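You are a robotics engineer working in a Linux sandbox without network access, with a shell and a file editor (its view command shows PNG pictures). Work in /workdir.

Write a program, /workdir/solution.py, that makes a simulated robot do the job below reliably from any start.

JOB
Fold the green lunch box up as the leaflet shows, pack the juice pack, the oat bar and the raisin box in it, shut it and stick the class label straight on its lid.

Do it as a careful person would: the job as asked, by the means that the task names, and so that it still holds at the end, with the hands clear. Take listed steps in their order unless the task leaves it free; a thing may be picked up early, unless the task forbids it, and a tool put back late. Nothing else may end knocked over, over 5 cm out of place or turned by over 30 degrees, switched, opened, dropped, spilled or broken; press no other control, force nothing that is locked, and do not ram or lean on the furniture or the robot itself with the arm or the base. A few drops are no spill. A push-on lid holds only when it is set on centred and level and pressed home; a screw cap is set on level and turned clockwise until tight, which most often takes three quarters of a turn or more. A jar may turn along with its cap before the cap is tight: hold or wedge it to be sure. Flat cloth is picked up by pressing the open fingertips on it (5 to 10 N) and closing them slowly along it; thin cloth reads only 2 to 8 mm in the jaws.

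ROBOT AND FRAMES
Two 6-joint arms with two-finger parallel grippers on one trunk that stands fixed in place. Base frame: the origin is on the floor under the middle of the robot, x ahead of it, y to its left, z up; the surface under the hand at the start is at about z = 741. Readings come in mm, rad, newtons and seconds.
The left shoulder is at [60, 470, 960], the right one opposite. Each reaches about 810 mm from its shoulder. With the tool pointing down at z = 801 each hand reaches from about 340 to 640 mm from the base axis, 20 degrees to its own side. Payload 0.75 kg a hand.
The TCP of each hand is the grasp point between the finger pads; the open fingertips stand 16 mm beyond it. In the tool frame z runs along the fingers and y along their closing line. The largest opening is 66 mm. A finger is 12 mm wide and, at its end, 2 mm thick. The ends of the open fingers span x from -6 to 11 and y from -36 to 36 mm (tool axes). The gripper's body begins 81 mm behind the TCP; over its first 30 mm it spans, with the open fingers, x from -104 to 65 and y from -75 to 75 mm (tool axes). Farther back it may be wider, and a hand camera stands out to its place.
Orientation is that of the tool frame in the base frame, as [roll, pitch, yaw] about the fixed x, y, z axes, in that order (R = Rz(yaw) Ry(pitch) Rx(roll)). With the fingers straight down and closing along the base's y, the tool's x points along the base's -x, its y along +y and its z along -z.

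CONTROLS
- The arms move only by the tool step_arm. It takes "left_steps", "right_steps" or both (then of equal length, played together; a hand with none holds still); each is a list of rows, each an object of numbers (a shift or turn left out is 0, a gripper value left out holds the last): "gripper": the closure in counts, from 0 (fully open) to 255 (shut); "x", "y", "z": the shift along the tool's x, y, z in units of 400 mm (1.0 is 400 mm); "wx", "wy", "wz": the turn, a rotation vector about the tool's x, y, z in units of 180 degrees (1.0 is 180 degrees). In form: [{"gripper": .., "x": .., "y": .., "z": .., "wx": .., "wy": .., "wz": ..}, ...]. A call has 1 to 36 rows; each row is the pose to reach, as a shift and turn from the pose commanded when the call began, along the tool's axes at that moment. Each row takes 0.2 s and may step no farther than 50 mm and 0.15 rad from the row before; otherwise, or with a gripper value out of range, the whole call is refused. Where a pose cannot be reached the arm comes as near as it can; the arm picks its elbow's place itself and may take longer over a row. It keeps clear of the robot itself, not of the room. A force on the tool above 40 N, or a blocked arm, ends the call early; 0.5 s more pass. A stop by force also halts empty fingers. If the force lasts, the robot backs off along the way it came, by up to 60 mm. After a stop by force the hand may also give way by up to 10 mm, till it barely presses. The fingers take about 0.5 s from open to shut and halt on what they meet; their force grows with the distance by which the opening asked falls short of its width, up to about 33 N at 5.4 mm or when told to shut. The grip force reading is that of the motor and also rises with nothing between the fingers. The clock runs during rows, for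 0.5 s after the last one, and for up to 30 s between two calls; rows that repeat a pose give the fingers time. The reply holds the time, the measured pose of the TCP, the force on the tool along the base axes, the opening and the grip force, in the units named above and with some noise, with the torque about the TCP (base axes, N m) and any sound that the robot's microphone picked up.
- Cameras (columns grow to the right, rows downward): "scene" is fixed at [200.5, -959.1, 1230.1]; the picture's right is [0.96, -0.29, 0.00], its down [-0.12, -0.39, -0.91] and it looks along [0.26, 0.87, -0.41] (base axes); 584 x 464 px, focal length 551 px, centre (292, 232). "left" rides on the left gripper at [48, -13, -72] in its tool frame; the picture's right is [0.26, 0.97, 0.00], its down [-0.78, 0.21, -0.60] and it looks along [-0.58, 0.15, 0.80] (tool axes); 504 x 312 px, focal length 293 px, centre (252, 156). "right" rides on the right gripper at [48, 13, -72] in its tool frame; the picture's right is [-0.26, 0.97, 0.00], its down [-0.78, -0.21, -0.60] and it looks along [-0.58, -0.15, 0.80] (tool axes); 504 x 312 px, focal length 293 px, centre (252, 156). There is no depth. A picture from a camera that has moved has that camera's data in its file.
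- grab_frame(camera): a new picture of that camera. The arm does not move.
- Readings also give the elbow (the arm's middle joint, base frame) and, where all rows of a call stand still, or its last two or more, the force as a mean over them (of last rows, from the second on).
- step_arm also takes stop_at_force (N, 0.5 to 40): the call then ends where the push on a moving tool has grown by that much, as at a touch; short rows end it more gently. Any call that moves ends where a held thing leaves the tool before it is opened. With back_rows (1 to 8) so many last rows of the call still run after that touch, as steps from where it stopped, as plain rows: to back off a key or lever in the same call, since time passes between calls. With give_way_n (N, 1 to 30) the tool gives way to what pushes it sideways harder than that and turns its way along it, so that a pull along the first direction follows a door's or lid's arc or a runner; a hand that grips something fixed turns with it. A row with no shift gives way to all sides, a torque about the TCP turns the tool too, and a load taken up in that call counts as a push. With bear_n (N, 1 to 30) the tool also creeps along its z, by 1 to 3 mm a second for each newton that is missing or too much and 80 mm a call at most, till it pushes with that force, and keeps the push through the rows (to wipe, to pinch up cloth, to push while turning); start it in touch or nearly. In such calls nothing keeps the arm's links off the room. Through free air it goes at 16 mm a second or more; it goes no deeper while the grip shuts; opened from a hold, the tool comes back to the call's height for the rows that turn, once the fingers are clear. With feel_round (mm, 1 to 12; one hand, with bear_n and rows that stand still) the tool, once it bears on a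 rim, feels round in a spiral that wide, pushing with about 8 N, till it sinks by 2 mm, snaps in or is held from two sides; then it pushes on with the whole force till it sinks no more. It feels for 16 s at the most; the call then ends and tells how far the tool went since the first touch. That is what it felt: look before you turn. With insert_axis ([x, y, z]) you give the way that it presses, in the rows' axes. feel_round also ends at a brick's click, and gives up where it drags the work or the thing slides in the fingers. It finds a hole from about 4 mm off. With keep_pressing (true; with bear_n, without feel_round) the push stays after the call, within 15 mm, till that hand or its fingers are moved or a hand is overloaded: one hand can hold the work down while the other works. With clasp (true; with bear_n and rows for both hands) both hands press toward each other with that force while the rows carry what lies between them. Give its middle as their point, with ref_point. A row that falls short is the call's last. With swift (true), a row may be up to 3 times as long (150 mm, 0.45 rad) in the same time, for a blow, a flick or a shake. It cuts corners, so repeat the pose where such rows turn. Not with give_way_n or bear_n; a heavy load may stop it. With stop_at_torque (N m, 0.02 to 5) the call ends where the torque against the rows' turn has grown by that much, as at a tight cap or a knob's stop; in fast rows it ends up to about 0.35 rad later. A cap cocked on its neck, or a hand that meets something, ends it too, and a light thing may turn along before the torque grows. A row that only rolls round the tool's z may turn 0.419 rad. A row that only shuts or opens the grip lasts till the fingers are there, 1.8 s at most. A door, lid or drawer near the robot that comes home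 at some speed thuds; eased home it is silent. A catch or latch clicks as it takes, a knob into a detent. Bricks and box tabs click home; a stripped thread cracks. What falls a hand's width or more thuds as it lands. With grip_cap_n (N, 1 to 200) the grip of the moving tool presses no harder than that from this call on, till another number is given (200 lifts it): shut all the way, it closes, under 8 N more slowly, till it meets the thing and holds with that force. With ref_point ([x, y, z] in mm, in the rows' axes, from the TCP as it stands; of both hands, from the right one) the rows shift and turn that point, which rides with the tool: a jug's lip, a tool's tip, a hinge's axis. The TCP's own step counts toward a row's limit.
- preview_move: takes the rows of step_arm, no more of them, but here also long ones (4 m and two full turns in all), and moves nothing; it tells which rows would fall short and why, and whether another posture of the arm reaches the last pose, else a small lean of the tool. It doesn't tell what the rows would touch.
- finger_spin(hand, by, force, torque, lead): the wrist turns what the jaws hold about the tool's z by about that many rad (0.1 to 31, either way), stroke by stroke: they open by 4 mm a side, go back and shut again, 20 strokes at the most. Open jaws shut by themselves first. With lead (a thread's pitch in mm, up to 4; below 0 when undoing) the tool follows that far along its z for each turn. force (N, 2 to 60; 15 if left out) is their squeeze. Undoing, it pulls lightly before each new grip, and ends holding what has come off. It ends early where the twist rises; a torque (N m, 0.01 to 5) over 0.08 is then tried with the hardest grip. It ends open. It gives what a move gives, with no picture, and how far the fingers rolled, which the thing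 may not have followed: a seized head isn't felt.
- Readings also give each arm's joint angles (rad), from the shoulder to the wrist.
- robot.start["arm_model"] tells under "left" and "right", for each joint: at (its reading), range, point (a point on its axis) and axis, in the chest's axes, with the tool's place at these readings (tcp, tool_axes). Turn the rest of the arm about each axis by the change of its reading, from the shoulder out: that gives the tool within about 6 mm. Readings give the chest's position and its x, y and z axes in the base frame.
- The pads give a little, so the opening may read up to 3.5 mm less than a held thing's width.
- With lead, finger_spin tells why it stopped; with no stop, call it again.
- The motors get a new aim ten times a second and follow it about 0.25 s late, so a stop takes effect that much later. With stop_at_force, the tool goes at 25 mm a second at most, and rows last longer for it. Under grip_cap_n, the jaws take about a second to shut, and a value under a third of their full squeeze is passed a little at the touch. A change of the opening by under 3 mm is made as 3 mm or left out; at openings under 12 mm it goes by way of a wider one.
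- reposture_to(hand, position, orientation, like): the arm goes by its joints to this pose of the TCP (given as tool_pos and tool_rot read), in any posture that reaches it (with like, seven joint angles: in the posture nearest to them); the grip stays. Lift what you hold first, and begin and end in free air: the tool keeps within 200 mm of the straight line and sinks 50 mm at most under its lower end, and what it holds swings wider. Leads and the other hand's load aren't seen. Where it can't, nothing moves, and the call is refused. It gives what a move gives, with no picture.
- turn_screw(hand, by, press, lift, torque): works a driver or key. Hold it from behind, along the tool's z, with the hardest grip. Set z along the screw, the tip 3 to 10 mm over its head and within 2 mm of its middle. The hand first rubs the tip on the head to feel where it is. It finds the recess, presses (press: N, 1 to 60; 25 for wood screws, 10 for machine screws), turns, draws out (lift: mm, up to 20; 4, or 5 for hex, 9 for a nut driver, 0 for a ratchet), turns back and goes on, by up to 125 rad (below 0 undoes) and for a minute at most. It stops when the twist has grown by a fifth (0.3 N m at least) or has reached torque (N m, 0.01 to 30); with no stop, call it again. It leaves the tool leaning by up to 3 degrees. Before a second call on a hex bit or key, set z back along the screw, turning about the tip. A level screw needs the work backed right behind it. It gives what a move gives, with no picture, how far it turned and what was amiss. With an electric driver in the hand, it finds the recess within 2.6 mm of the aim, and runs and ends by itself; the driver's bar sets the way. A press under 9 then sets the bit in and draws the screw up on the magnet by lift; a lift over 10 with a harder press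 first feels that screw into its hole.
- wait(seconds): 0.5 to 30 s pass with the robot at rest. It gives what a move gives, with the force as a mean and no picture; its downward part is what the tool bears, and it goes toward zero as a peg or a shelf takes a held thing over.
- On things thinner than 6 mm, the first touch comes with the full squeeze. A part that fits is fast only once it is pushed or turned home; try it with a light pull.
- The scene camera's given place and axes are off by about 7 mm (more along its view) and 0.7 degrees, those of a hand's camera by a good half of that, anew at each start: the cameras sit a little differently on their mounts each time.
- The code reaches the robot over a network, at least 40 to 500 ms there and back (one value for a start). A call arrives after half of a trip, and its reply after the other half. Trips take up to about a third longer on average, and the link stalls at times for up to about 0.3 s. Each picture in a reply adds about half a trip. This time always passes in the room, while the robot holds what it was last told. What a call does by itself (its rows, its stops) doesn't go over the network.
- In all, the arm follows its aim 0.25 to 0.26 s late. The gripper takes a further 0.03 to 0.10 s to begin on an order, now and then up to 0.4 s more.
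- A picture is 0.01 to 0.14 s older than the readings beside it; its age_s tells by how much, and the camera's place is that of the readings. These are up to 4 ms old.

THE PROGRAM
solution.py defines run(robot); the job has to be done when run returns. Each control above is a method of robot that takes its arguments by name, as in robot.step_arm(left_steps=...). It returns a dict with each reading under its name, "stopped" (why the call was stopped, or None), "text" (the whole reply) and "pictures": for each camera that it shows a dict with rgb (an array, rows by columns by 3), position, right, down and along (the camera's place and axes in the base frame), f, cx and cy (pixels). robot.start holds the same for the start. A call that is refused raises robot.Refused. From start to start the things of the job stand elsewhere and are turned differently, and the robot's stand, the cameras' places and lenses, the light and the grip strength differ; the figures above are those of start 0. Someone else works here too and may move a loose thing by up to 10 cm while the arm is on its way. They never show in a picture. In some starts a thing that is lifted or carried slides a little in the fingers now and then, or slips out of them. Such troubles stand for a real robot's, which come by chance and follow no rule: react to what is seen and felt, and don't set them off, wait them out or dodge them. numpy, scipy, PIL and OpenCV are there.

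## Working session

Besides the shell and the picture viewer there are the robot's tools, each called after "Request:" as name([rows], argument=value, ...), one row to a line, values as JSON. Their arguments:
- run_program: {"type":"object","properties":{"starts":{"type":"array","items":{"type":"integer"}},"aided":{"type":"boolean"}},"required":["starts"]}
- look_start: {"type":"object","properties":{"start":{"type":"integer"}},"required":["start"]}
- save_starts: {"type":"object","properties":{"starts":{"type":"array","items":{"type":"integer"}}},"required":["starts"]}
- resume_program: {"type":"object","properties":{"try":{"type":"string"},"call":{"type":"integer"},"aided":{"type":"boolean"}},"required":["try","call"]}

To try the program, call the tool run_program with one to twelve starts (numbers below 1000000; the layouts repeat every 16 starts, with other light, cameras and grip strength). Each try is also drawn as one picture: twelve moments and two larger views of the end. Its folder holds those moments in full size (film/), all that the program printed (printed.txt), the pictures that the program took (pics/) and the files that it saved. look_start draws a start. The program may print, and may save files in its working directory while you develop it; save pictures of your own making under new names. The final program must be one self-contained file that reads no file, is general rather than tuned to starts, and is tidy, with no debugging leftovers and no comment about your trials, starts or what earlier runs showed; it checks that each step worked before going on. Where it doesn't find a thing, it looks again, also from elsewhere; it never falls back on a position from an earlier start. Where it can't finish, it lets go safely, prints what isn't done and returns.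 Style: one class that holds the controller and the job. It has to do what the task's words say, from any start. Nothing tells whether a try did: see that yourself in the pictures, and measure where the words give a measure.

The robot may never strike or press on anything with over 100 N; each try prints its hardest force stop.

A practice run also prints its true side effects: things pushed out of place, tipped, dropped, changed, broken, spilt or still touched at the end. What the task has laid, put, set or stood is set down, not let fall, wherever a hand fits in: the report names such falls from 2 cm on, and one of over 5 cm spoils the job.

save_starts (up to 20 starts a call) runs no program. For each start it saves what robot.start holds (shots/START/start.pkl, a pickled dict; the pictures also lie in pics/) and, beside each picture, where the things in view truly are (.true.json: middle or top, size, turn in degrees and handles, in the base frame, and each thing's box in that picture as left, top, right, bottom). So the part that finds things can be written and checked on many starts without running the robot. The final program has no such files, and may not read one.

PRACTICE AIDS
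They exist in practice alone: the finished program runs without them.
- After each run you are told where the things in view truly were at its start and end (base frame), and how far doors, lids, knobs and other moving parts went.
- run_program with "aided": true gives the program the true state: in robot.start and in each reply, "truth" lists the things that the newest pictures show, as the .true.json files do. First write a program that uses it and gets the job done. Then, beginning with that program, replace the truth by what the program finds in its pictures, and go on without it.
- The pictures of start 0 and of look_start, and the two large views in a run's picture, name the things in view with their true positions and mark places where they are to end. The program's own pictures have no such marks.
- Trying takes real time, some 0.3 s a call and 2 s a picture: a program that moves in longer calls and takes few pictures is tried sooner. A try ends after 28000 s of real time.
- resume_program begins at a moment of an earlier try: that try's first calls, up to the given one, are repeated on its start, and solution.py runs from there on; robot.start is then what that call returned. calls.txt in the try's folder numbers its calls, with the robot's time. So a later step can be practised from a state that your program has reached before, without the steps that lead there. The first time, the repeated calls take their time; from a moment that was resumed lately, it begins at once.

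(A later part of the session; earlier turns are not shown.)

```bash
cd /workdir; cat > dev/fr2.py <<'E'
exec(open('/workdir/dev/fr.py').read().split('for f in')[0])
from scipy.optimize import least_squares
for f in sorted(glob.glob('/workdir/runs/*/fr.pkl')):
    DD=pickle.load(open(f,'rb')); st=pickle.load(open('/workdir/shots/%s/start.pkl'%f.split('start')[1].split('/')[0],'rb'))
    for h in ('left','right'):
        D=[d for d in DD if d[0]==h and d[4] is not None and abs(d[2][0])>.02]
        p0=A(*st[h+'_tool_pos']);R0=rpy(st[h+'_tool_rot'])
        tau=np.array([chain(h,d[1])[2] for d in D]);s=np.sign([d[2] for d in D])
        def res(x,full=False):
            r=[]
            for d,t,sg in zip(D,tau,s):
                p,R=fk(h,d[1]);Q=rv(x[:3]/1000);q=ik(h,p0+x[3:6]+Q@(p-p0),Q@R)
                e=(q-d[4])*1000-sg*x[6:12]; e[1:3]-=x[12:14]*t[1:3]+x[14:16]*t[1:3]*sg[1:3]+x[16:18]
                r.append(e)
            return np.array(r) if full else np.ravel(r)
        x=least_squares(res,np.zeros(18),loss='soft_l1').x
        print(f[-20:],h,'rot',x[:3],'toDOWN',logR(DOWN@R0.T)*1000,'pos',x[3:6],'fr',x[6:12],'g',x[12:14],'fg',x[14:16],x[16:],'rms',res(x,1).std(0))
print(np.c_[res(x,1),s,tau[:,1:3]][:24].round(1))
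E
python3 dev/fr2.py
```

```text
s/005_start11/fr.pkl left rot [-12.95  -6.19   0.9 ] toDOWN [-13.62  -8.96   5.65] pos [ 0.42 -0.29  5.28] fr [1.4  3.38 6.28 3.12 3.55 3.28] g [-2.72 -2.5 ] fg [1.56 0.05] [5.25 4.16] rms [1.48 2.22 3.7  2.13 3.81 2.42]
s/005_start11/fr.pkl right rot [  9.95 -15.18  -0.18] toDOWN [  8.61 -11.99  -2.64] pos [2.02 1.5  5.69] fr [2.57 6.95 9.   3.87 3.33 2.86] g [-2.46 -4.35] fg [ 1.   -0.63] [-2.5  4. ] rms [2.24 2.75 3.52 4.21 3.75 4.3 ]
ns/005_start8/fr.pkl left rot [ 4.4  -1.6   0.79] toDOWN [ -1.6 -14.    0.6] pos [ 1.56 -0.77  0.63] fr [ 2.24  5.09 14.89  2.95  4.04  2.73] g [-2.59  1.63] fg [ 1.44 -2.34] [ 10.86 -10.29] rms [1.74 3.02 3.89 2.87 3.9  3.06]
ns/005_start8/fr.pkl right rot [21.21 -7.65  1.19] toDOWN [19.62 -8.94 -5.68] pos [ 0.42  1.93 10.14] fr [2.82 5.13 8.8  4.46 5.32 2.62] g [-2.42 -1.95] fg [ 1.25 -0.17] [ 2.22 -3.6 ] rms [2.83 2.65 2.97 3.91 3.41 5.19]
[[ -0.8  -0.2   0.1   1.7  -4.   -4.8  -1.   -1.    1.    1.   -1.   -1.    2.7   3. ]
 [  2.6  -4.    3.3   1.1   0.2   0.2  -1.    1.    1.   -1.    1.   -1.    2.7   2.7]
 [  8.1  -1.2   1.3   0.1   2.8  -1.2   1.   -1.    1.   -1.    1.   -1.    2.4   2.7]
 [  1.2   1.6   1.    2.3  -0.7  -3.8   1.   -1.   -1.    1.   -1.   -1.    7.9   3.4]
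 [  1.1  -0.8   0.8   0.2  -0.    3.8   1.   -1.    1.   -1.   -1.   -1.    7.7   3.4]
 [  4.4   0.6  -0.9   0.1  -1.2   1.7  -1.   -1.    1.    1.   -1.   -1.    7.6   3.5]
 [ -4.3  -1.1  -7.3   9.4   7.2 -17.6   1.    1.   -1.    1.   -1.    1.    3.8   3. ]
 [  5.5   5.9  -2.4 -10.1  -1.4  11.3  -1.    1.    1.    1.    1.   -1.    3.8   2.7]
 [ -0.9   4.    2.1  -3.7  -8.6   4.    1.   -1.   -1.    1.   -1.    1.    3.9   2.9]
 [ -0.3   1.2  -0.4  -2.5  -0.8  -5.6   1.   -1.   -1.   -1.    1.   -1.    4.7   3. ]
 [ -1.3  -0.9   4.3  -4.2  -3.    3.   -1.   -1.    1.    1.    1.    1.    4.4   2.9]
 [ -4.2   5.1  -5.6  -2.3   5.   -2.7   1.    1.   -1.   -1.    1.    1.    4.6   2.9]
 [ -4.3   7.9  -0.1   5.    5.6  -4.7  -1.   -1.   -1.    1.   -1.   -1.    5.3   2.7]
 [ -0.3   3.   -5.7  -1.3   1.5  -0.2  -1.   -1.    1.   -1.    1.    1.    5.    2.7]
 [  0.5   2.5   0.1   5.9   2.8  -6.2  -1.    1.    1.   -1.   -1.    1.    5.1   2.5]
 [ -1.8  -0.6   2.5   0.   -3.5  -6.8  -1.    1.    1.    1.    1.    1.    6.4   3. ]
 [ -2.1  -2.   -0.5   1.2   6.5   1.5   1.    1.   -1.    1.   -1.   -1.    6.7   3. ]
 [ -0.3  -0.5   0.2  -1.9  -2.    2.4  -1.   -1.   -1.    1.    1.    1.    6.7   3.2]
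 [ -2.9   0.7  -1.2   3.7  -2.   -2.    1.   -1.   -1.   -1.    1.    1.    6.8   3.5]
 [ -1.5  -0.8  -0.4   1.1   0.4  -1.2   1.   -1.    1.    1.   -1.    1.    6.6   3.5]
 [  0.1   4.5  -8.    1.5   1.4   0.5   1.   -1.   -1.    1.    1.   -1.    6.4   3.6]
 [  4.3  -4.1   0.5 -10.4  -2.4  14.4   1.   -1.   -1.    1.    1.    1.    5.9   3.4]
 [  2.6  -2.5   0.1  -2.7  -2.2   4.1   1.   -1.   -1.   -1.    1.    1.    5.8   3.5]
 [  2.6  -2.2   1.9   1.6  -3.1  -3.2  -1.   -1.   -1.    1.   -1.   -1.    5.6   3.7]]
```

```bash
cd /workdir; cat > dev/fr3.py <<'E'
exec(open('/workdir/dev/fr.py').read().split('for f in')[0])
from scipy.optimize import least_squares
for f in sorted(glob.glob('/workdir/runs/*/fr.pkl')):
    DD=pickle.load(open(f,'rb')); st=pickle.load(open('/workdir/shots/%s/start.pkl'%f.split('start')[1].split('/')[0],'rb'))
    for h in ('left','right'):
        D=[d for d in DD if d[0]==h and d[4] is not None and abs(d[2][0])>.02]
        p0=A(*st[h+'_tool_pos']);R0=rpy(st[h+'_tool_rot'])
        ch=[chain(h,d[1]) for d in D];s=np.sign([d[2] for d in D])
        def res(x,full=False):
            r=[]
            for d,(ax,pt,t,tc),sg in zip(D,ch,s):
                p,R=fk(h,d[1]);Q=rv(x[:3]/1000);q=ik(h,p0+x[3:6]+Q@(p-p0),Q@R)
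                e=(q-d[4])*1000-sg*x[6:12]; e[1:3]-=x[12:14]*t[1:3]+x[14:16]*t[1:3]*sg[1:3]
                r.append(np.r_[e@np.cross(ax,tc-pt)/1000,e@ax*.1])
            return np.array(r) if full else np.r_[np.ravel(r),x[15]*.3]
        x=least_squares(res,np.zeros(16),loss='soft_l1').x
        print(f[-20:],h,'rot',x[:3],'pos',x[3:6],'fr',x[6:12],'g',x[12:14],'fg',x[14:16],'rms',res(x,1).std(0))
E
python3 dev/fr3.py
```

```text
s/005_start11/fr.pkl left rot [-14.57 -11.3    1.55] pos [ 0.69 -0.62  6.98] fr [ 1.21  3.66 12.72  2.26  3.19  3.02] g [-2.42 -1.89] fg [ 1.36 -2.11] rms [0.55 0.75 0.54 0.26 0.29 0.17]
s/005_start11/fr.pkl right rot [ 6.06 -8.93  0.18] pos [1.62 1.07 3.42] fr [2.58 4.36 4.66 3.15 4.58 2.77] g [-2.06 -2.28] fg [1.43 1.16] rms [0.69 0.66 0.62 0.26 0.31 0.27]
ns/005_start8/fr.pkl left rot [ 0.06 -9.01  1.72] pos [ 0.48 -0.4   2.64] fr [ 2.25  2.   16.11  2.46  3.32  2.83] g [-2.34 -1.89] fg [ 1.8  -2.88] rms [0.66 0.6  0.6  0.35 0.35 0.25]
ns/005_start8/fr.pkl right rot [21.9  -8.24  0.99] pos [ 0.59  1.83 10.58] fr [3.01 3.76 6.98 4.21 5.4  3.13] g [-2.22 -3.2 ] fg [1.45 0.5 ] rms [0.72 0.77 0.73 0.25 0.3  0.3 ]
```

```bash
cd /workdir; cat > dev/lib1.py <<'E'
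import builtins
_out=open('out.txt','w')
def print(*a): builtins.print(*a,file=_out,flush=True)
def tool(z,y):
    z=A(*z);z/=np.linalg.norm(z);y=A(*y);y=y-z*(y@z);y/=np.linalg.norm(y);return np.c_[np.cross(y,z),y,z]
def lag(q,s):
    e=L1*np.sin(q[1]+OFF); f=L2*np.sin(q[1]+q[2]); g=(ry(q[1]+q[2])@rz(q[3])@ry(q[4])@rz(q[5])@A(-10,0,85))[0]
    t2=(.4*f+.75*(f+g))*.00981; t1=t2+2.11*e*.00981
    return (s*A(2.3,3.5+1.5*abs(t1),7.5,3,4,3)-A(0,2.3*t1,2.2*t2,0,0,0))/1000
def G(w): return float(np.clip(255*(1-w/66),0,255))
class C(B):
    dq={'left':np.radians([-0.75,0.22,-0.06,2.96,0.52,-1.52]),'right':np.radians([-0.08,-0.4,0.19,0.02,0.74,1.28])}
    def true(s,h): return fk(h,ik(h,*s.meas(h),joints(s.last,h))+s.dq[h])
    def frame(s,c,yaw): s.cb=A(*c); s.Rb=Rz(yaw)
    aim={};fr={};wid={'left':66,'right':66}
    def sync(s,h,p,R=DOWN):
        s.last=s.r.reposture_to(hand=h,position=list(map(float,p)),orientation=list(map(float,Rot.from_matrix(R).as_euler('xyz'))))
        s.cmd[h]=(A(*p),R); s.aim[h]=s.true(h); s.fr[h]=np.zeros(6); print('sync',s.meas(h)[0]-p,joints(s.last,h))
    def tips(s,h,ps,side=0,v=40,wv=.11,hold=0,w=None,**kw):
        # ps: (p,R[,width]) of the pad tip of finger `side` in the frame
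        off=lambda w:A(0,side*w/2,16)
        p0,R0=s.aim[h]; w0=s.wid[h]; q=ik(h,p0,R0,joints(s.last,h)); p0=p0+R0@off(w0); P=[]
        for e in ps:
            p,R=s.cb+s.Rb@A(*e[0]),s.Rb@e[1]; w1=e[2] if len(e)>2 else w0 if w is None else w
            om=logR(R0.T@R); n=int(max(1,np.ceil(np.linalg.norm(p-p0)/min(v,32)),np.ceil(np.linalg.norm(om)/wv)))
            for i in range(1,n+1):
                Ri=R0@rv(om*i/n); wi=w0+(w1-w0)*i/n; pi=p0+(p-p0)*i/n-Ri@off(wi); q2=ik(h,pi,Ri,q)
                if q2 is None or abs(q2-q).max()>1.2: raise RuntimeError(f'unreachable {pi} {q} {q2}')
                s.fr[h]=np.clip(s.fr[h]+(q2-q)/.001,-1,1); q=q2
                P.append((*fk(h,q-s.dq[h]+lag(q,s.fr[h])),wi))
            p0,R0,w0=p,R,w1
        s.aim[h]=(pi,Ri); s.wid[h]=w0; P+=[P[-1]]*hold
        while P:
            Cc,P=P[:36],P[36:]; p0,R0=s.cmd[h]
            rows=[dict(zip(('x','y','z','wx','wy','wz','gripper'),map(float,[*(R0.T@(p-p0)/400),*(logR(R0.T@R)/np.pi),G(wi)]))) for p,R,wi in Cc]
            L=s.last=s.r.step_arm(**{h+'_steps':rows},**kw); s.cmd[h]=Cc[-1][:2]
            if L['stopped']:
                if 'commanded pose is now' in L['stopped']: s.cmd[h]=s.meas(h); s.aim[h]=s.true(h)
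                break
        extra=[l for l in L['text'].split('\n') if not l.startswith(('left_','right_','t:','chest','left joints','right joints'))]
        p,R=s.true(h); s.tip=s.Rb.T@(p+R@off(w0)-s.cb)
        print(h[0],L['t'],'aim',A(*ps[-1][0]),'err',s.tip-ps[-1][0],'F',(s.Rb.T@L[h+'_contact_force']).round(),'w',L[h+'_gripper_width'],*extra)
        return L
    def state(s,*cams):
        T={}
        for c in cams or ('scene',):
            for t in s.snap(c)['truth']: T[t['name'].replace('green lunch box ','')]=t
        b=T.get('green lunch box')
        print('   BOX',b and '%s %s %s'%(s.Rb.T@(A(*b['centre'])-s.cb),b['yaw'],b['tilt']),' '.join('%s=%.0f'%(''.join(w[0] for w in n.split()),t['now']) for n,t in sorted(T.items()) if t.get('now')))
        return T
E
cat dev/lib0.py dev/lib1.py > solution.py; cat >> solution.py <<'E'
def run(robot):
    b=C(robot); b.frame([376.6,-27.9,734],-81.1)
    b.sync('right',[300,-350,1000]); b.sync('left',[330,200,1000])
    T=lambda a:Ry(-a)@tool([0,0,-1],[-1,0,0]); h='left'; R=T(30)
    b.tips(h,[([-230,0,60],R)],side=1)
    b.tips(h,[([-230,0,10],R)],side=1,v=8)
    for z in (4,2,0,-1): b.tips(h,[([-230,0,z],R)],side=1,v=2)
    for p in ([-217,0,0],[-210,0,4],[-200,0,10]):
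        b.tips(h,[(p,R)],side=1,v=2); b.state('left')
    b.tips(h,[([-200,0,40],R)],side=1)
    t=b.state('scene','left')['green lunch box']; b.frame(A(*t['centre'])-[0,0,1],t['yaw'])
    Q=Ry(35)@tool([0,0,-1],[0,1,0])
    b.tips('right',[([20,0,60],Q)],w=20); b.tips('right',[([20,0,-2],Q)],v=8)
    b.tips(h,[([-230,0,30],R),([-230,0,0],R)],side=1,v=8)
    for p in ([-218,0,0],[-217,0,4],[-216,0,10],[-213,0,20]):
        b.tips(h,[(p,R)],side=1,v=2); b.state('left')
    b.tips(h,[([-212,0,22],T(65))],side=1,v=2); b.state('left')
    b.tips(h,[([-190,0,15],T(65))],side=1,v=2); b.state('left','right')
    b.save()
E
```

```text
(no output)
```

Request:
run_program(starts=[11], aided=true)

```text
start 11: the program ran to its end; ended at 38 s after 33 calls; force stops 0; side effects: lunch box is still touched; picture: runs/006_start11/film.png
truly, at the start (base frame, mm): green lunch box middle [377.0, -28.0, 735.0], turned -81.0 degrees; juice pack middle [428.0, -304.0, 749.0], turned -70.0 degrees; green lunch box inside top [381.0, -27.0, 737.0], turned -81.0 degrees; oat bar middle [562.0, -238.0, 742.0], turned -161.0 degrees; raisin box middle [548.0, -399.0, 743.0], turned 58.0 degrees; class label middle [521.0, 297.0, 809.0], turned -50.0 degrees; green lunch box left outer wall middle [357.0, 98.0, 735.0], turned to -0.0 degrees (shut 90.0, open 0.0); green lunch box left wall top middle [352.0, 130.0, 735.0], turned to 0.0 degrees (shut 90.0, open 0.0); green lunch box left inner wall middle [347.0, 161.0, 735.0], turned to 0.0 degrees (shut 90.0, open 0.0); green lunch box left front ear middle [278.0, 77.0, 735.0], turned to -0.0 degrees (shut 90.0, open 0.0); green lunch box right inner wall middle [406.0, -217.0, 735.0], turned to 0.0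 degrees (shut 90.0, open 0.0); green lunch box left back ear middle [439.0, 102.0, 735.0], turned to 0.0 degrees (shut 90.0, open 0.0); green lunch box right wall top middle [401.0, -186.0, 735.0], turned to 0.0 degrees (shut 90.0, open 0.0); green lunch box front wall middle [295.0, -41.0, 735.0], turned to 0.0 degrees (shut 90.0, open 0.0); green lunch box right outer wall middle [396.0, -154.0, 735.0], turned to -0.0 degrees (shut 90.0, open 0.0); green lunch box right front ear middle [314.0, -158.0, 735.0], turned to -0.0 degrees (shut 90.0, open 0.0)
truly, at the end (base frame, mm): green lunch box middle [382.0, -32.0, 735.0], turned -80.0 degrees; juice pack middle [428.0, -304.0, 749.0], turned -70.0 degrees; green lunch box inside top [386.0, -31.0, 737.0], turned -80.0 degrees; oat bar middle [562.0, -238.0, 742.0], turned -161.0 degrees; raisin box middle [548.0, -399.0, 743.0], turned 58.0 degrees; class label middle [521.0, 297.0, 809.0], turned -50.0 degrees; green lunch box left inner wall middle [350.0, 157.0, 735.0], turned to 0.1 degrees (shut 90.0, open 0.0); green lunch box left wall top middle [355.0, 126.0, 735.0], turned to 0.1 degrees (shut 90.0, open 0.0); green lunch box left outer wall middle [361.0, 94.0, 735.0], turned to -0.0 degrees (shut 90.0, open 0.0); green lunch box back wall middle [464.0, -18.0, 735.0], turned to 0.0 degrees (shut 90.0, open 0.0); green lunch box front wall middle [301.0, -46.0, 735.0], turned to 0.0 degrees (shut 90.0, open 0.0); green lunch box right outer wall middle [404.0, -157.0, 735.0], turned to 0.0 degrees (shut 90.0, open 0.0); green lunch box left front ear middle [282.0, 71.0, 735.0], turned to 0.0 degrees (shut 90.0, open 0.0); green lunch box left back ear middle [443.0, 99.0, 735.0], turned to 0.0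 degrees (shut 90.0, open 0.0); green lunch box right back ear middle [483.0, -135.0, 735.0], turned to 0.0 degrees (shut 90.0, open 0.0); green lunch box right front ear middle [322.0, -163.0, 735.0], turned to 0.0 degrees (shut 90.0, open 0.0)
truly, parts that move: green lunch box left outer wall turns from 90 (shut) to 0 (open) degrees: -0 at the start, -0 to 2 on the way, -0 at the end; green lunch box left wall top turns from 90 (shut) to 0 (open) degrees: 0 at the start, 0 to 5.2 on the way, 0.1 at the end; green lunch box left inner wall turns from 90 (shut) to 0 (open) degrees: 0 at the start, 0 to 5.1 on the way, 0.1 at the end; green lunch box left front ear turns from 90 (shut) to 0 (open) degrees: -0 at the start, -0 to -0 on the way, 0 at the end; green lunch box right inner wall turns from 90 (shut) to 0 (open) degrees: 0 at the start, 0 to 0 on the way, 0 at the end; green lunch box left back ear turns from 90 (shut) to 0 (open) degrees: 0 at the start, 0 to 0 on the way, 0 at the end; green lunch box right wall top turns from 90 (shut) to 0 (open) degrees: 0 at the start, 0 to 0 on the way, -0 at the end; green lunch box front wall turns from 90 (shut) to 0 (open) degrees: 0 at the start, 0 to 0 on the way, 0 at the end
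```

```bash
cd /workdir; R=$(ls -d runs/* | tail -1); cat $R/out.txt;  python3 dev/mont.py /tmp/m.png 4 0.7 0 $(ls $R/pics/*t.png | tail -11)
```

```text
sync [ 0.8  2.  -4.8] [ 0.5 -0.3  2.1 -0.   1.3  0.5]
sync [ -0.2  -0.9 -10.4] [-0.8  0.1  1.7 -0.   1.4 -0.8]
l 4.2 aim [-230.    0.   60.] err [-1.3 -1.2 -2.1] F [1. 1. 3.] w 66.0
l 6.2 aim [-230.    0.   10.] err [-3.6 -1.5 -2.2] F [-3. -3.  4.] w 66.0
l 7.5 aim [-230.    0.    4.] err [-1.1  0.6 -0.6] F [-4. -3.  5.] w 66.0
l 8.3 aim [-230.    0.    2.] err [-0.9  1.1 -0.8] F [-4. -4.  4.] w 66.0
l 9.2 aim [-230.    0.    0.] err [-0.3  1.4  0.8] F [-5. -4.  7.] w 66.0
l 10.0 aim [-230.    0.   -1.] err [-0.1  1.4  1.8] F [-8. -5. 12.] w 66.0
l 12.0 aim [-217.    0.    0.] err [-6.2  4.9  1. ] F [-14.  -6.  15.] w 66.0
   BOX [0.2 0.4 1. ] -81.0 0 
l 13.9 aim [-210.    0.    4.] err [-0.6  0.8 -0.1] F [-0. -1. -4.] w 66.0
   BOX [7.2 0.3 1. ] -80.0 0 
l 15.9 aim [-200.    0.   10.] err [-0.6 -0.2 -1.1] F [-0.  0. -5.] w 66.0
   BOX [7.2 0.3 1. ] -80.0 0 
l 16.9 aim [-200.    0.   40.] err [ 0.3 -0.2 -1.6] F [ 1.  1. -5.] w 66.0
   BOX [7.2 0.3 1. ] -80.0 0 
r 20.7 aim [20.  0. 60.] err [ 1.1 -1.1 -2.3] F [ 5. -7.  2.] w 19.6
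r 23.0 aim [20.  0. -2.] err [-3.7  3.8  8.4] F [ 7. -8. 17.] w 19.6
l 25.3 aim [-230.    0.    0.] err [0.1 0.1 0.7] F [-7. -4. 10.] w 66.0
l 27.1 aim [-218.    0.    0.] err [-5.5  3.8  0.9] F [-14.  -7.  16.] w 66.0
   BOX [-3.4  3.6  1. ] -80.0 0 
l 28.5 aim [-217.    0.    4.] err [-6.5  3.8 -3. ] F [-5. -0. -5.] w 66.0
   BOX [-3.4  3.6  1. ] -80.0 0 
l 30.2 aim [-216.    0.   10.] err [-7.4  3.6 -3.4] F [-4.  2. -6.] w 66.0
   BOX [-3.4  3.6  1. ] -80.0 0 liw=1 low=2 lwt=1
l 32.2 aim [-213.    0.   20.] err [-9.3  3.9 -4.2] F [-6.  0. -5.] w 66.0
   BOX [-3.2  4.6  1. ] -80.0 0 liw=5 low=2 lwt=5
l 34.2 aim [-212.    0.   22.] err [-2.8 -1.1 -2.5] F [1. 1. 3.] w 66.0
   BOX [-2.3  4.5  1. ] -80.0 0 liw=0 lwt=0
l 37.4 aim [-190.    0.   15.] err [-1.3  0.9 -0.4] F [-4. -3.  4.] w 66.0
   BOX [-2.3  4.5  1. ] -80.0 0 liw=0 lwt=0
```

View /tmp/m.png

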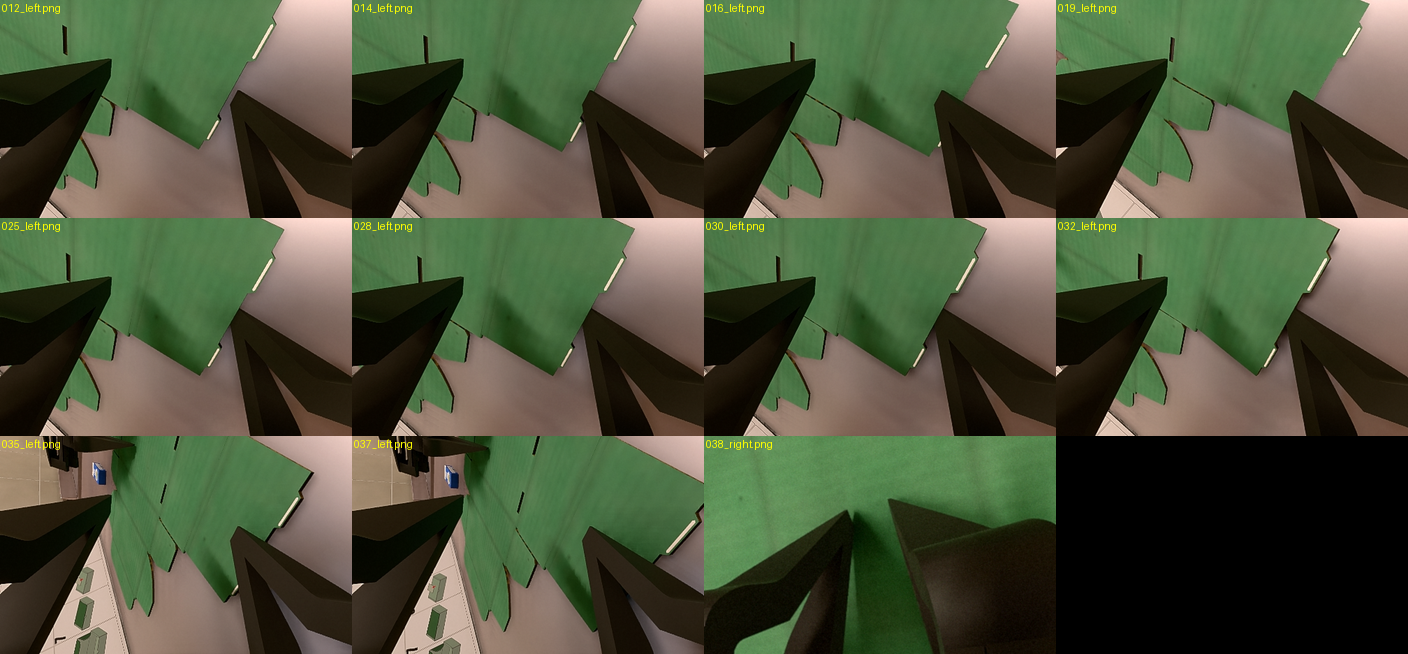

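```bash
cd /workdir; cat dev/lib0.py dev/lib1.py > solution.py; cat >> solution.py <<'E'
def run(robot):
    b=C(robot); b.frame([376.8,-28.1,734.5],-81.1)
    b.sync('right',[300,-350,1000]); b.sync('left',[330,200,1000])
    b.tips('right',[([10,-20,110],Ry(35)@tool([0,0,-1],[0,-1,0]))])
    T=lambda a:Ry(-a)@tool([0,0,-1],[-1,0,0]); h='left'
    a=A(-157.5,0,3)
    b.tips(h,[(a+[0,0,50],T(1.5))],side=-1)
    b.tips(h,[(a+[0,0,5],T(1.5))],side=-1,v=6)
    b.tips(h,[(a+[0,0,-1.5],T(1.5))],side=-1,v=2); b.state('left')
    b.tips(h,[(a+[-1,0,-1.5],T(1.5),61)],side=-1,v=2); b.state('left')
    for t in (-10,-25,-40,-55):
        b.tips(h,[(a+[-1,0,-1],T(t),60)],side=-1,wv=.05); b.state('left','right')
    b.tips(h,[(a+[-1,0,-1],T(t),66)],side=-1); b.state('left','right')
    b.tips(h,[(a+[40,0,30],T(t),66)],side=-1); b.state('left','right')
    robot.wait(seconds=20); b.state('left','right')
    b.save()
E
cat > dev/show.sh <<'E'
#!/bin/bash
# show.sh pattern n cols scale
cd /workdir; R=$(ls -dt runs/* | head -1); cat $R/out.txt 2>/dev/null | tail -${5:-80}; python3 dev/mont.py /tmp/m.png ${3:-4} ${4:-0.6} 0 $(ls $R/pics/*.png | grep -E "$1" | tail -${2:-8})
E
chmod +x dev/show.sh
```

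```text
(no output)
```

Request:
run_program(starts=[11], aided=true)

```text
start 11: the program crashed; ended at 20 s after 18 calls; force stops 0; side effects: lunch box left side is still touched; picture: runs/007_start11/film.png
truly, at the start (base frame, mm): green lunch box middle [377.0, -28.0, 735.0], turned -81.0 degrees; juice pack middle [428.0, -304.0, 749.0], turned -70.0 degrees; green lunch box inside top [381.0, -27.0, 737.0], turned -81.0 degrees; oat bar middle [562.0, -238.0, 742.0], turned -161.0 degrees; raisin box middle [548.0, -399.0, 743.0], turned 58.0 degrees; class label middle [521.0, 297.0, 809.0], turned -50.0 degrees; green lunch box left outer wall middle [357.0, 98.0, 735.0], turned to -0.0 degrees (shut 90.0, open 0.0); green lunch box left wall top middle [352.0, 130.0, 735.0], turned to 0.0 degrees (shut 90.0, open 0.0); green lunch box left inner wall middle [347.0, 161.0, 735.0], turned to 0.0 degrees (shut 90.0, open 0.0); green lunch box left front ear middle [278.0, 77.0, 735.0], turned to -0.0 degrees (shut 90.0, open 0.0); green lunch box right inner wall middle [406.0, -217.0, 735.0], turned to 0.0 degrees (shut 90.0, open 0.0); green lunch box left back ear middle [439.0, 102.0, 735.0], turned to 0.0 degrees (shut 90.0, open 0.0); green lunch box right wall top middle [401.0, -186.0, 735.0], turned to 0.0 degrees (shut 90.0, open 0.0); green lunch box front wall middle [295.0, -41.0, 735.0], turned to 0.0 degrees (shut 90.0, open 0.0); green lunch box right outer wall middle [396.0, -154.0, 735.0], turned to -0.0 degrees (shut 90.0, open 0.0); green lunch box right front ear middle [314.0, -158.0, 735.0], turned to -0.0 degrees (shut 90.0, open 0.0)
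truly, at the end (base frame, mm): green lunch box middle [378.0, -30.0, 735.0], turned -81.0 degrees; juice pack middle [428.0, -304.0, 749.0], turned -70.0 degrees; oat bar middle [562.0, -238.0, 742.0], turned -161.0 degrees; raisin box middle [548.0, -399.0, 743.0], turned 58.0 degrees; class label middle [521.0, 297.0, 809.0], turned -50.0 degrees; green lunch box left wall top middle [354.0, 128.0, 735.0], turned to 0.7 degrees (shut 90.0, open 0.0); green lunch box left inner wall middle [349.0, 159.0, 736.0], turned to 0.8 degrees (shut 90.0, open 0.0); green lunch box left outer wall middle [359.0, 96.0, 735.0], turned to -0.0 degrees (shut 90.0, open 0.0); green lunch box left back ear middle [441.0, 100.0, 735.0], turned to 0.0 degrees (shut 90.0, open 0.0); green lunch box left front ear middle [280.0, 75.0, 735.0], turned to 0.0 degrees (shut 90.0, open 0.0); green lunch box front wall middle [297.0, -43.0, 735.0], turned to 0.0 degrees (shut 90.0, open 0.0); green lunch box back wall middle [461.0, -17.0, 735.0], turned to -0.0 degrees (shut 90.0, open 0.0); green lunch box right outer wall middle [398.0, -156.0, 735.0], turned to 0.0 degrees (shut 90.0, open 0.0); green lunch box right front ear middle [316.0, -160.0, 735.0], turned to 0.0 degrees (shut 90.0, open 0.0); green lunch box left lid wing middle [525.0, 102.0, 735.0], turned to 0.0 degrees (shut 90.0, open 0.0); green lunch box right wall top middle [403.0, -188.0, 735.0], turned to -0.0 degrees (shut 90.0, open 0.0)
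truly, parts that move: green lunch box left outer wall turns from 90 (shut) to 0 (open) degrees: -0 at the start, -0 to -0 on the way, -0 at the end; green lunch box left wall top turns from 90 (shut) to 0 (open) degrees: 0 at the start, 0 to 0.7 on the way, 0.7 at the end; green lunch box left inner wall turns from 90 (shut) to 0 (open) degrees: 0 at the start, 0 to 0.8 on the way, 0.8 at the end; green lunch box left front ear turns from 90 (shut) to 0 (open) degrees: -0 at the start, -0 to -0 on the way, 0 at the end; green lunch box right inner wall turns from 90 (shut) to 0 (open) degrees: 0 at the start, 0 to 0 on the way, 0 at the end; green lunch box left back ear turns from 90 (shut) to 0 (open) degrees: 0 at the start, 0 to 0 on the way, 0 at the end; green lunch box right wall top turns from 90 (shut) to 0 (open) degrees: 0 at the start, 0 to 0 on the way, -0 at the end; green lunch box front wall turns from 90 (shut) to 0 (open) degrees: 0 at the start, 0 to 0 on the way, 0 at the end
Traceback (most recent call last):
  File "solution.py", line 143, in run
    b.tips(h,[(a+[-1,0,-1],T(t),60)],side=-1,wv=.05); b.state('left','right')
    ~~~~~~^^^^^^^^^^^^^^^^^^^^^^^^^^^^^^^^^^^^^^^^^^
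  File "solution.py", line 109, in tips
    if q2 is None or abs(q2-q).max()>1.2: raise RuntimeError(f'unreachable {pi} {q} {q2}')
                                          ^^^^^^^^^^^^^^^^^^^^^^^^^^^^^^^^^^^^^^^^^^^^^^^^
RuntimeError: unreachable [351.4 134.  770. ] [-1.   1.2  0.8  0.3  2.  -1.1] None
```

```bash
/workdir/dev/show.sh left 8
```

```text
sync [ 0.6  1.7 -4.6] [ 0.5 -0.3  2.1 -0.   1.3  0.5]
sync [ 1.  -0.4 -9.9] [-0.8  0.1  1.7 -0.   1.4 -0.8]
r 6.4 aim [ 10. -20. 110.] err [ 1.6 -2.1 -2.4] F [ 5. -7.  2.] w 66.0
l 8.3 aim [-157.5    0.    53. ] err [-2.3 -0.9 -0.6] F [-5. -2.  2.] w 66.0
l 10.5 aim [-157.5    0.     8. ] err [-0.8 -1.8 -2.7] F [2. 2. 4.] w 66.0
l 11.9 aim [-157.5    0.     1.5] err [-0.5 -1.2  0.7] F [-4. -1.  9.] w 65.6
   BOX [-0.1  0.2  0.5] -81.0 0 lwt=0
l 13.4 aim [-158.5    0.     1.5] err [ 0.6 -0.2  0.8] F [-8. -4.  5.] w 61.2
   BOX [2.1 0.9 0.5] -81.0 0 liw=0 lwt=0
l 15.3 aim [-158.5    0.     2. ] err [0.6 0.6 0.4] F [-7. -4.  4.] w 60.8
   BOX [2.1 0.9 0.5] -81.0 0 liw=1 lwt=1
l 17.5 aim [-158.5    0.     2. ] err [1.  0.3 1.2] F [-8. -5.  7.] w 60.4
   BOX [2.1 0.9 0.5] -81.0 0 liw=1 lwt=1
l 19.7 aim [-158.5    0.     2. ] err [1.3 0.2 1.6] F [-10.  -5.   7.] w 60.0
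   BOX [2.1 0.9 0.5] -81.0 0 liw=1 lwt=1
```

View /tmp/m.png

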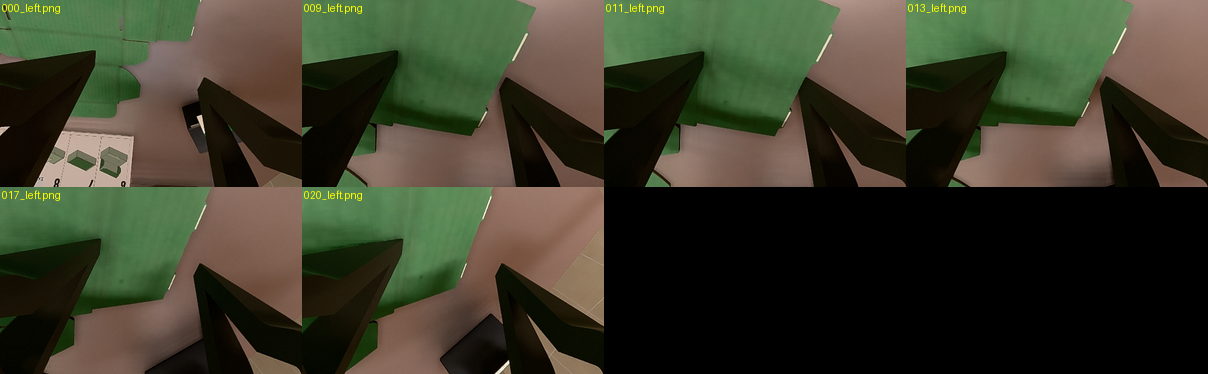

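```bash
cd /workdir; sed -i "s/'w',L\[h+'_gripper_width'\],\*extra)/'w',L[h+'_gripper_width'],L[h+'_gripper_force'],*extra)/" dev/lib1.py; cat dev/lib0.py dev/lib1.py > solution.py; cat >> solution.py <<'E'
def run(robot):
    b=C(robot); b.frame([376.8,-28.1,734.5],-81.1)
    b.sync('right',[300,-350,1000]); b.sync('left',[330,200,1000])
    b.tips('right',[([10,-20,110],Ry(35)@tool([0,0,-1],[0,-1,0]))])
    T=lambda a:Ry(-a)@tool([0,0,-1],[-1,0,0]); h='left'
    a=A(-157,0,2.5)
    b.tips(h,[(a+[0,0,50],T(.7))],side=-1)
    b.tips(h,[(a+[0,0,5],T(.7))],side=-1,v=6)
    b.tips(h,[(a+[0,0,-4],T(.7))],side=-1,v=2); b.state('left')
    global G
    G0=G; G=lambda w:255.
    b.tips(h,[(a+[0,0,-4],T(.7),64)],side=-1,v=2,hold=4,grip_cap_n=4); b.state('left')
    for t in (-5,-15,-30,-45):
        b.tips(h,[(a+[0,0,-4],T(t),63)],side=-1,wv=.05); b.state('left','right')
    G=G0
    b.tips(h,[(a+[0,0,-4],T(t),66)],side=-1); b.state('left','right')
    b.tips(h,[(a+[10,0,30],T(-20),66)],side=-1); b.state('left','right')
    robot.wait(seconds=20); b.state('left','right')
    b.save()
E
```

```text
(no output)
```

Request:
run_program(starts=[11], aided=true)

```text
start 11: the program ran to its end; ended at 47 s after 30 calls; force stops 0; side effects: none; picture: runs/008_start11/film.png
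truly, at the start (base frame, mm): green lunch box middle [377.0, -28.0, 735.0], turned -81.0 degrees; juice pack middle [428.0, -304.0, 749.0], turned -70.0 degrees; green lunch box inside top [381.0, -27.0, 737.0], turned -81.0 degrees; oat bar middle [562.0, -238.0, 742.0], turned -161.0 degrees; raisin box middle [548.0, -399.0, 743.0], turned 58.0 degrees; class label middle [521.0, 297.0, 809.0], turned -50.0 degrees; green lunch box left outer wall middle [357.0, 98.0, 735.0], turned to -0.0 degrees (shut 90.0, open 0.0); green lunch box left wall top middle [352.0, 130.0, 735.0], turned to 0.0 degrees (shut 90.0, open 0.0); green lunch box left inner wall middle [347.0, 161.0, 735.0], turned to 0.0 degrees (shut 90.0, open 0.0); green lunch box left front ear middle [278.0, 77.0, 735.0], turned to -0.0 degrees (shut 90.0, open 0.0); green lunch box right inner wall middle [406.0, -217.0, 735.0], turned to 0.0 degrees (shut 90.0, open 0.0); green lunch box left back ear middle [439.0, 102.0, 735.0], turned to 0.0 degrees (shut 90.0, open 0.0); green lunch box right wall top middle [401.0, -186.0, 735.0], turned to 0.0 degrees (shut 90.0, open 0.0); green lunch box front wall middle [295.0, -41.0, 735.0], turned to 0.0 degrees (shut 90.0, open 0.0); green lunch box right outer wall middle [396.0, -154.0, 735.0], turned to -0.0 degrees (shut 90.0, open 0.0); green lunch box right front ear middle [314.0, -158.0, 735.0], turned to -0.0 degrees (shut 90.0, open 0.0)
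truly, at the end (base frame, mm): green lunch box middle [379.0, -32.0, 735.0], turned -81.0 degrees; juice pack middle [428.0, -304.0, 749.0], turned -70.0 degrees; oat bar middle [562.0, -238.0, 742.0], turned -161.0 degrees; raisin box middle [548.0, -399.0, 743.0], turned 58.0 degrees; class label middle [521.0, 297.0, 809.0], turned -50.0 degrees; green lunch box left wall top middle [356.0, 126.0, 735.0], turned to 0.2 degrees (shut 90.0, open 0.0); green lunch box left inner wall middle [351.0, 157.0, 735.0], turned to 0.1 degrees (shut 90.0, open 0.0); green lunch box left outer wall middle [360.0, 94.0, 735.0], turned to -0.0 degrees (shut 90.0, open 0.0); green lunch box left front ear middle [281.0, 73.0, 735.0], turned to 0.0 degrees (shut 90.0, open 0.0); green lunch box left back ear middle [442.0, 97.0, 735.0], turned to 0.0 degrees (shut 90.0, open 0.0); green lunch box front wall middle [298.0, -44.0, 735.0], turned to 0.0 degrees (shut 90.0, open 0.0); green lunch box back wall middle [462.0, -20.0, 735.0], turned to -0.0 degrees (shut 90.0, open 0.0); green lunch box right outer wall middle [399.0, -158.0, 735.0], turned to 0.0 degrees (shut 90.0, open 0.0); green lunch box right front ear middle [317.0, -162.0, 735.0], turned to 0.0 degrees (shut 90.0, open 0.0); green lunch box right back ear middle [478.0, -137.0, 735.0], turned to 0.0 degrees (shut 90.0, open 0.0); green lunch box right wall top middle [403.0, -190.0, 735.0], turned to 0.0 degrees (shut 90.0, open 0.0)
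truly, parts that move: green lunch box left outer wall turns from 90 (shut) to 0 (open) degrees: -0 at the start, -0 to -0 on the way, -0 at the end; green lunch box left wall top turns from 90 (shut) to 0 (open) degrees: 0 at the start, 0 to 8.5 on the way, 0.2 at the end; green lunch box left inner wall turns from 90 (shut) to 0 (open) degrees: 0 at the start, 0 to 8.5 on the way, 0.1 at the end; green lunch box left front ear turns from 90 (shut) to 0 (open) degrees: -0 at the start, -0 to -0 on the way, 0 at the end; green lunch box right inner wall turns from 90 (shut) to 0 (open) degrees: 0 at the start, 0 to 0 on the way, 0 at the end; green lunch box left back ear turns from 90 (shut) to 0 (open) degrees: 0 at the start, 0 to 0 on the way, 0 at the end; green lunch box right wall top turns from 90 (shut) to 0 (open) degrees: 0 at the start, 0 to 0 on the way, 0 at the end; green lunch box front wall turns from 90 (shut) to 0 (open) degrees: 0 at the start, 0 to 0 on the way, 0 at the end
```

```bash
/workdir/dev/show.sh left 8
```

```text
sync [ 0.8  2.  -4.8] [ 0.5 -0.3  2.1 -0.   1.3  0.5]
sync [ -0.2  -0.9 -10.4] [-0.8  0.1  1.7 -0.   1.4 -0.8]
r 6.4 aim [ 10. -20. 110.] err [ 2.1 -1.7 -2.3] F [ 5. -6.  1.] w 66.0 0.0
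l 8.3 aim [-157.     0.    52.5] err [-0.6 -0.6  0.3] F [-6. -3.  2.] w 66.0 0.1
l 10.6 aim [-157.     0.     7.5] err [-0.  -2.6 -2.2] F [1. 1. 3.] w 66.0 0.0
l 12.2 aim [-157.     0.    -1.5] err [-0.  -2.7  3.7] F [-8. -6. 16.] w 65.2 0.0
   BOX [0.9 0.1 0.5] -81.0 0 lwt=0
l 14.1 aim [-157.     0.    -1.5] err [ 1.7 -1.2  3.7] F [-8. -5. 11.] w 61.6 6.9
   BOX [2.1 0.9 0.5] -81.0 0 liw=0 lwt=0
l 15.3 aim [-157.     0.    -1.5] err [ 1.9 -0.5  3.9] F [-6. -5.  9.] w 61.6 6.5
   BOX [3.2 1.7 0.5] -81.0 0 liw=3 lwt=3
l 17.1 aim [-157.     0.    -1.5] err [ 1.8 -0.2  4.2] F [-8. -6. 11.] w 61.2 5.2
   BOX [3.2 1.7 0.5] -81.0 0 liw=8 lwt=8
l 19.8 aim [-157.     0.    -1.5] err [ 0.2 -1.4 -1.5] F [-3. -2.  2.] w 32.0 0.0
   BOX [-2.   0.5  0.5] -82.0 0 
l 22.1 aim [-157.     0.    -1.5] err [ 0.1 -0.8 -1.8] F [-12.  -6.   3.] w 0.0 9.2
   BOX [-2.   0.5  0.5] -82.0 0 
l 23.3 aim [-157.     0.    -1.5] err [1.  1.6 4.7] F [12.  4.  1.] w 64.8 0.1
   BOX [3.2 1.7 0.5] -82.0 0 liw=0 lwt=0
l 25.1 aim [-147.     0.    32.5] err [-0.4  0.3 -0.9] F [ 9.  5. -3.] w 65.6 0.1
   BOX [4.2 1.6 0.5] -81.0 0 liw=0 lwt=0
   BOX [4.2 1.6 0.5] -81.0 0 liw=0 lwt=0
```

View /tmp/m.png

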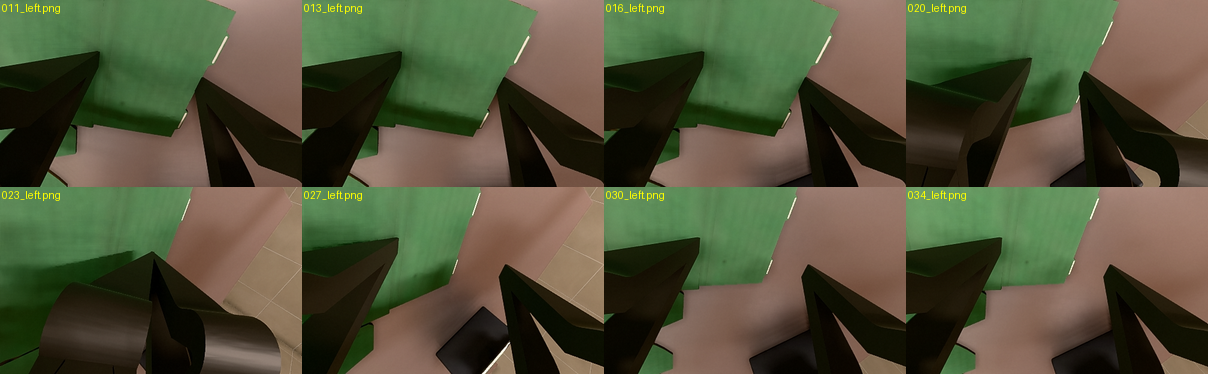

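```bash
cd /workdir; cat dev/lib0.py dev/lib1.py > solution.py; cat >> solution.py <<'E'
def run(robot):
    b=C(robot); b.frame([0,0,0],0)
    b.sync('right',[300,-350,1000]); b.sync('left',[330,200,1000])
    R=Rz(72)@Ry(-45)@DOWN; c=A(420,150,960)
    b.tips('right',[(c-R@CAMZ['right']*270-R@CAMP['right']+R@A(-25,0,16),R)])
    for a in range(-210,120,30):
        b.tips('left',[(c-[0,0,90],Rz(a)@DOWN)]); b.snap('right','hull')
    for a in (70,-20):
        b.tips('left',[(c-[0,0,90],Rz(a)@DOWN)],w=0); b.snap('right','shut')
    for w in (66,55,45,35,25,15,0):
        b.tips('left',[(c-[0,0,90],Rz(-20)@DOWN)],w=w,hold=3); b.snap('left','fing')
    b.save()
E
```

```text
(no output)
```

Request:
run_program(starts=[11], aided=true)

```text
start 11: the program crashed; ended at 6 s after 3 calls; force stops 0; side effects: none; picture: runs/009_start11/film.png
truly, at the start (base frame, mm): green lunch box middle [377.0, -28.0, 735.0], turned -81.0 degrees; juice pack middle [428.0, -304.0, 749.0], turned -70.0 degrees; green lunch box inside top [381.0, -27.0, 737.0], turned -81.0 degrees; oat bar middle [562.0, -238.0, 742.0], turned -161.0 degrees; raisin box middle [548.0, -399.0, 743.0], turned 58.0 degrees; class label middle [521.0, 297.0, 809.0], turned -50.0 degrees; green lunch box left outer wall middle [357.0, 98.0, 735.0], turned to -0.0 degrees (shut 90.0, open 0.0); green lunch box left wall top middle [352.0, 130.0, 735.0], turned to 0.0 degrees (shut 90.0, open 0.0); green lunch box left inner wall middle [347.0, 161.0, 735.0], turned to 0.0 degrees (shut 90.0, open 0.0); green lunch box left front ear middle [278.0, 77.0, 735.0], turned to -0.0 degrees (shut 90.0, open 0.0); green lunch box right inner wall middle [406.0, -217.0, 735.0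], turned to 0.0 degrees (shut 90.0, open 0.0); green lunch box left back ear middle [439.0, 102.0, 735.0], turned to 0.0 degrees (shut 90.0, open 0.0); green lunch box right wall top middle [401.0, -186.0, 735.0], turned to 0.0 degrees (shut 90.0, open 0.0); green lunch box front wall middle [295.0, -41.0, 735.0], turned to 0.0 degrees (shut 90.0, open 0.0); green lunch box right outer wall middle [396.0, -154.0, 735.0], turned to -0.0 degrees (shut 90.0, open 0.0); green lunch box right front ear middle [314.0, -158.0, 735.0], turned to -0.0 degrees (shut 90.0, open 0.0)
truly, at the end (base frame, mm): green lunch box middle [377.0, -28.0, 735.0], turned -81.0 degrees; juice pack middle [428.0, -304.0, 749.0], turned -70.0 degrees; green lunch box inside top [381.0, -27.0, 737.0], turned -81.0 degrees; oat bar middle [562.0, -238.0, 742.0], turned -161.0 degrees; raisin box middle [548.0, -399.0, 743.0], turned 58.0 degrees; class label middle [521.0, 297.0, 809.0], turned -50.0 degrees; green lunch box left inner wall middle [347.0, 161.0, 735.0], turned to 0.0 degrees (shut 90.0, open 0.0); green lunch box left wall top middle [352.0, 130.0, 735.0], turned to 0.0 degrees (shut 90.0, open 0.0); green lunch box front wall middle [295.0, -41.0, 735.0], turned to 0.0 degrees (shut 90.0, open 0.0); green lunch box left outer wall middle [357.0, 98.0, 735.0], turned to -0.0 degrees (shut 90.0, open 0.0); green lunch box left front ear middle [278.0, 77.0, 735.0], turned to -0.0 degrees (shut 90.0, open 0.0); green lunch box back wall middle [459.0, -15.0, 735.0], turned to -0.0 degrees (shut 90.0, open 0.0); green lunch box left back ear middle [439.0, 102.0, 735.0], turned to 0.0 degrees (shut 90.0, open 0.0); green lunch box right front ear middle [314.0, -158.0, 735.0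], turned to -0.0 degrees (shut 90.0, open 0.0); green lunch box right outer wall middle [396.0, -154.0, 735.0], turned to -0.0 degrees (shut 90.0, open 0.0); green lunch box right back ear middle [476.0, -132.0, 735.0], turned to 0.0 degrees (shut 90.0, open 0.0)
truly, parts that move: green lunch box left outer wall turns from 90 (shut) to 0 (open) degrees: -0 at the start, -0 to -0 on the way, -0 at the end; green lunch box left wall top turns from 90 (shut) to 0 (open) degrees: 0 at the start, 0 to 0 on the way, 0 at the end; green lunch box left inner wall turns from 90 (shut) to 0 (open) degrees: 0 at the start, 0 to 0 on the way, 0 at the end; green lunch box left front ear turns from 90 (shut) to 0 (open) degrees: -0 at the start, -0 to -0 on the way, -0 at the end; green lunch box right inner wall turns from 90 (shut) to 0 (open) degrees: 0 at the start, 0 to 0 on the way, 0 at the end; green lunch box left back ear turns from 90 (shut) to 0 (open) degrees: 0 at the start, 0 to 0 on the way, 0 at the end; green lunch box right wall top turns from 90 (shut) to 0 (open) degrees: 0 at the start, 0 to 0 on the way, 0 at the end; green lunch box front wall turns from 90 (shut) to 0 (open) degrees: 0 at the start, 0 to 0 on the way, 0 at the end
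Traceback (most recent call last):
  File "solution.py", line 138, in run
    b.tips('left',[(c-[0,0,90],Rz(a)@DOWN)]); b.snap('right','hull')
    ~~~~~~^^^^^^^^^^^^^^^^^^^^^^^^^^^^^^^^^^
  File "solution.py", line 109, in tips
    if q2 is None or abs(q2-q).max()>1.2: raise RuntimeError(f'unreachable {pi} {q} {q2}')
                                          ^^^^^^^^^^^^^^^^^^^^^^^^^^^^^^^^^^^^^^^^^^^^^^^^
RuntimeError: unreachable [412.8 154.5 894.6] [-0.7  0.5  1.4 -0.   1.2 -3. ] None
```

```bash
cd /workdir; cat > dev/hull.py <<'E'
import sys,glob; sys.path.insert(0,'/workdir/dev')
from lib0 import *
log=pickle.load(open(glob.glob('/workdir/runs/009*/log.pkl')[0],'rb'))
dq={'left':np.radians([-0.75,0.22,-0.06,2.96,0.52,-1.52]),'right':np.radians([-0.08,-0.4,0.19,0.02,0.74,1.28])}
def true(L,h): return fk(h,ik(h,A(*L[h+'_tool_pos']),rpy(L[h+'_tool_rot']),joints(L,h))+dq[h])
V=[]
for e in log:
    if e['tag'] not in('hull','shut'): continue
    L=e['L'];p=e['pic'];pr,Rr=true(L,'right');pl,Rl=true(L,'left');Rm=rpy(L['right_tool_rot'])
    Rc=Rr@Rm.T@np.array([p['right'],p['down'],p['along']]).T;c=pr+Rr@(Rm.T@(p['position']-L['right_tool_pos'])+[0,3.9,0])
    V.append((p,Rl.T@Rc,Rl.T@(c-pl),e['tag']))
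ims=[]
for tag,ax in (('hull',0),('hull',1),('shut',0)):
    p,Rc,c,_=max([v for v in V if v[3]==tag],key=lambda v:abs(v[2][ax])/np.linalg.norm(v[2][:2])+(v[2][ax]>0)*.02);print(c)
    K=np.array([[291,0,251.5],[0,291,155.5],[0,0,1]]);S=np.array([[1/2.5,0,-125],[0,1/2.5,-190],[0,0,1]])
    o=np.zeros(3);o[1]=33*np.sign(c[1])*ax
    im=cv2.warpPerspective(p['rgb'],K@Rc.T@np.c_[np.eye(3)[1-ax],[0,0,1],o-c]@S,(560,560),flags=cv2.WARP_INVERSE_MAP|cv2.INTER_CUBIC)
    im=(255*(im/255.)**.55).astype(np.uint8)
    for v in range(-120,101,20): x=int((v+125)*2.5);im[::4,x]=(0,255,255);cv2.putText(im,str(v),(x-10,555),0,.35,(0,0,255))
    for v in range(-180,21,20): y=int((v+190)*2.5);im[y,::4]=(0,255,255);cv2.putText(im,str(v),(0,y),0,.35,(0,0,255))
    ims.append(im)
cv2.imwrite('/tmp/m.png',np.hstack(ims)[...,::-1])
E
python3 dev/hull.py
```

```text
Traceback (most recent call last):
  File "/workdir/dev/hull.py", line 3, in <module>
    log=pickle.load(open(glob.glob('/workdir/runs/009*/log.pkl')[0],'rb'))
                         ~~~~~~~~~~~~~~~~~~~~~~~~~~~~~~~~~~~~~~~^^^
IndexError: list index out of range
```

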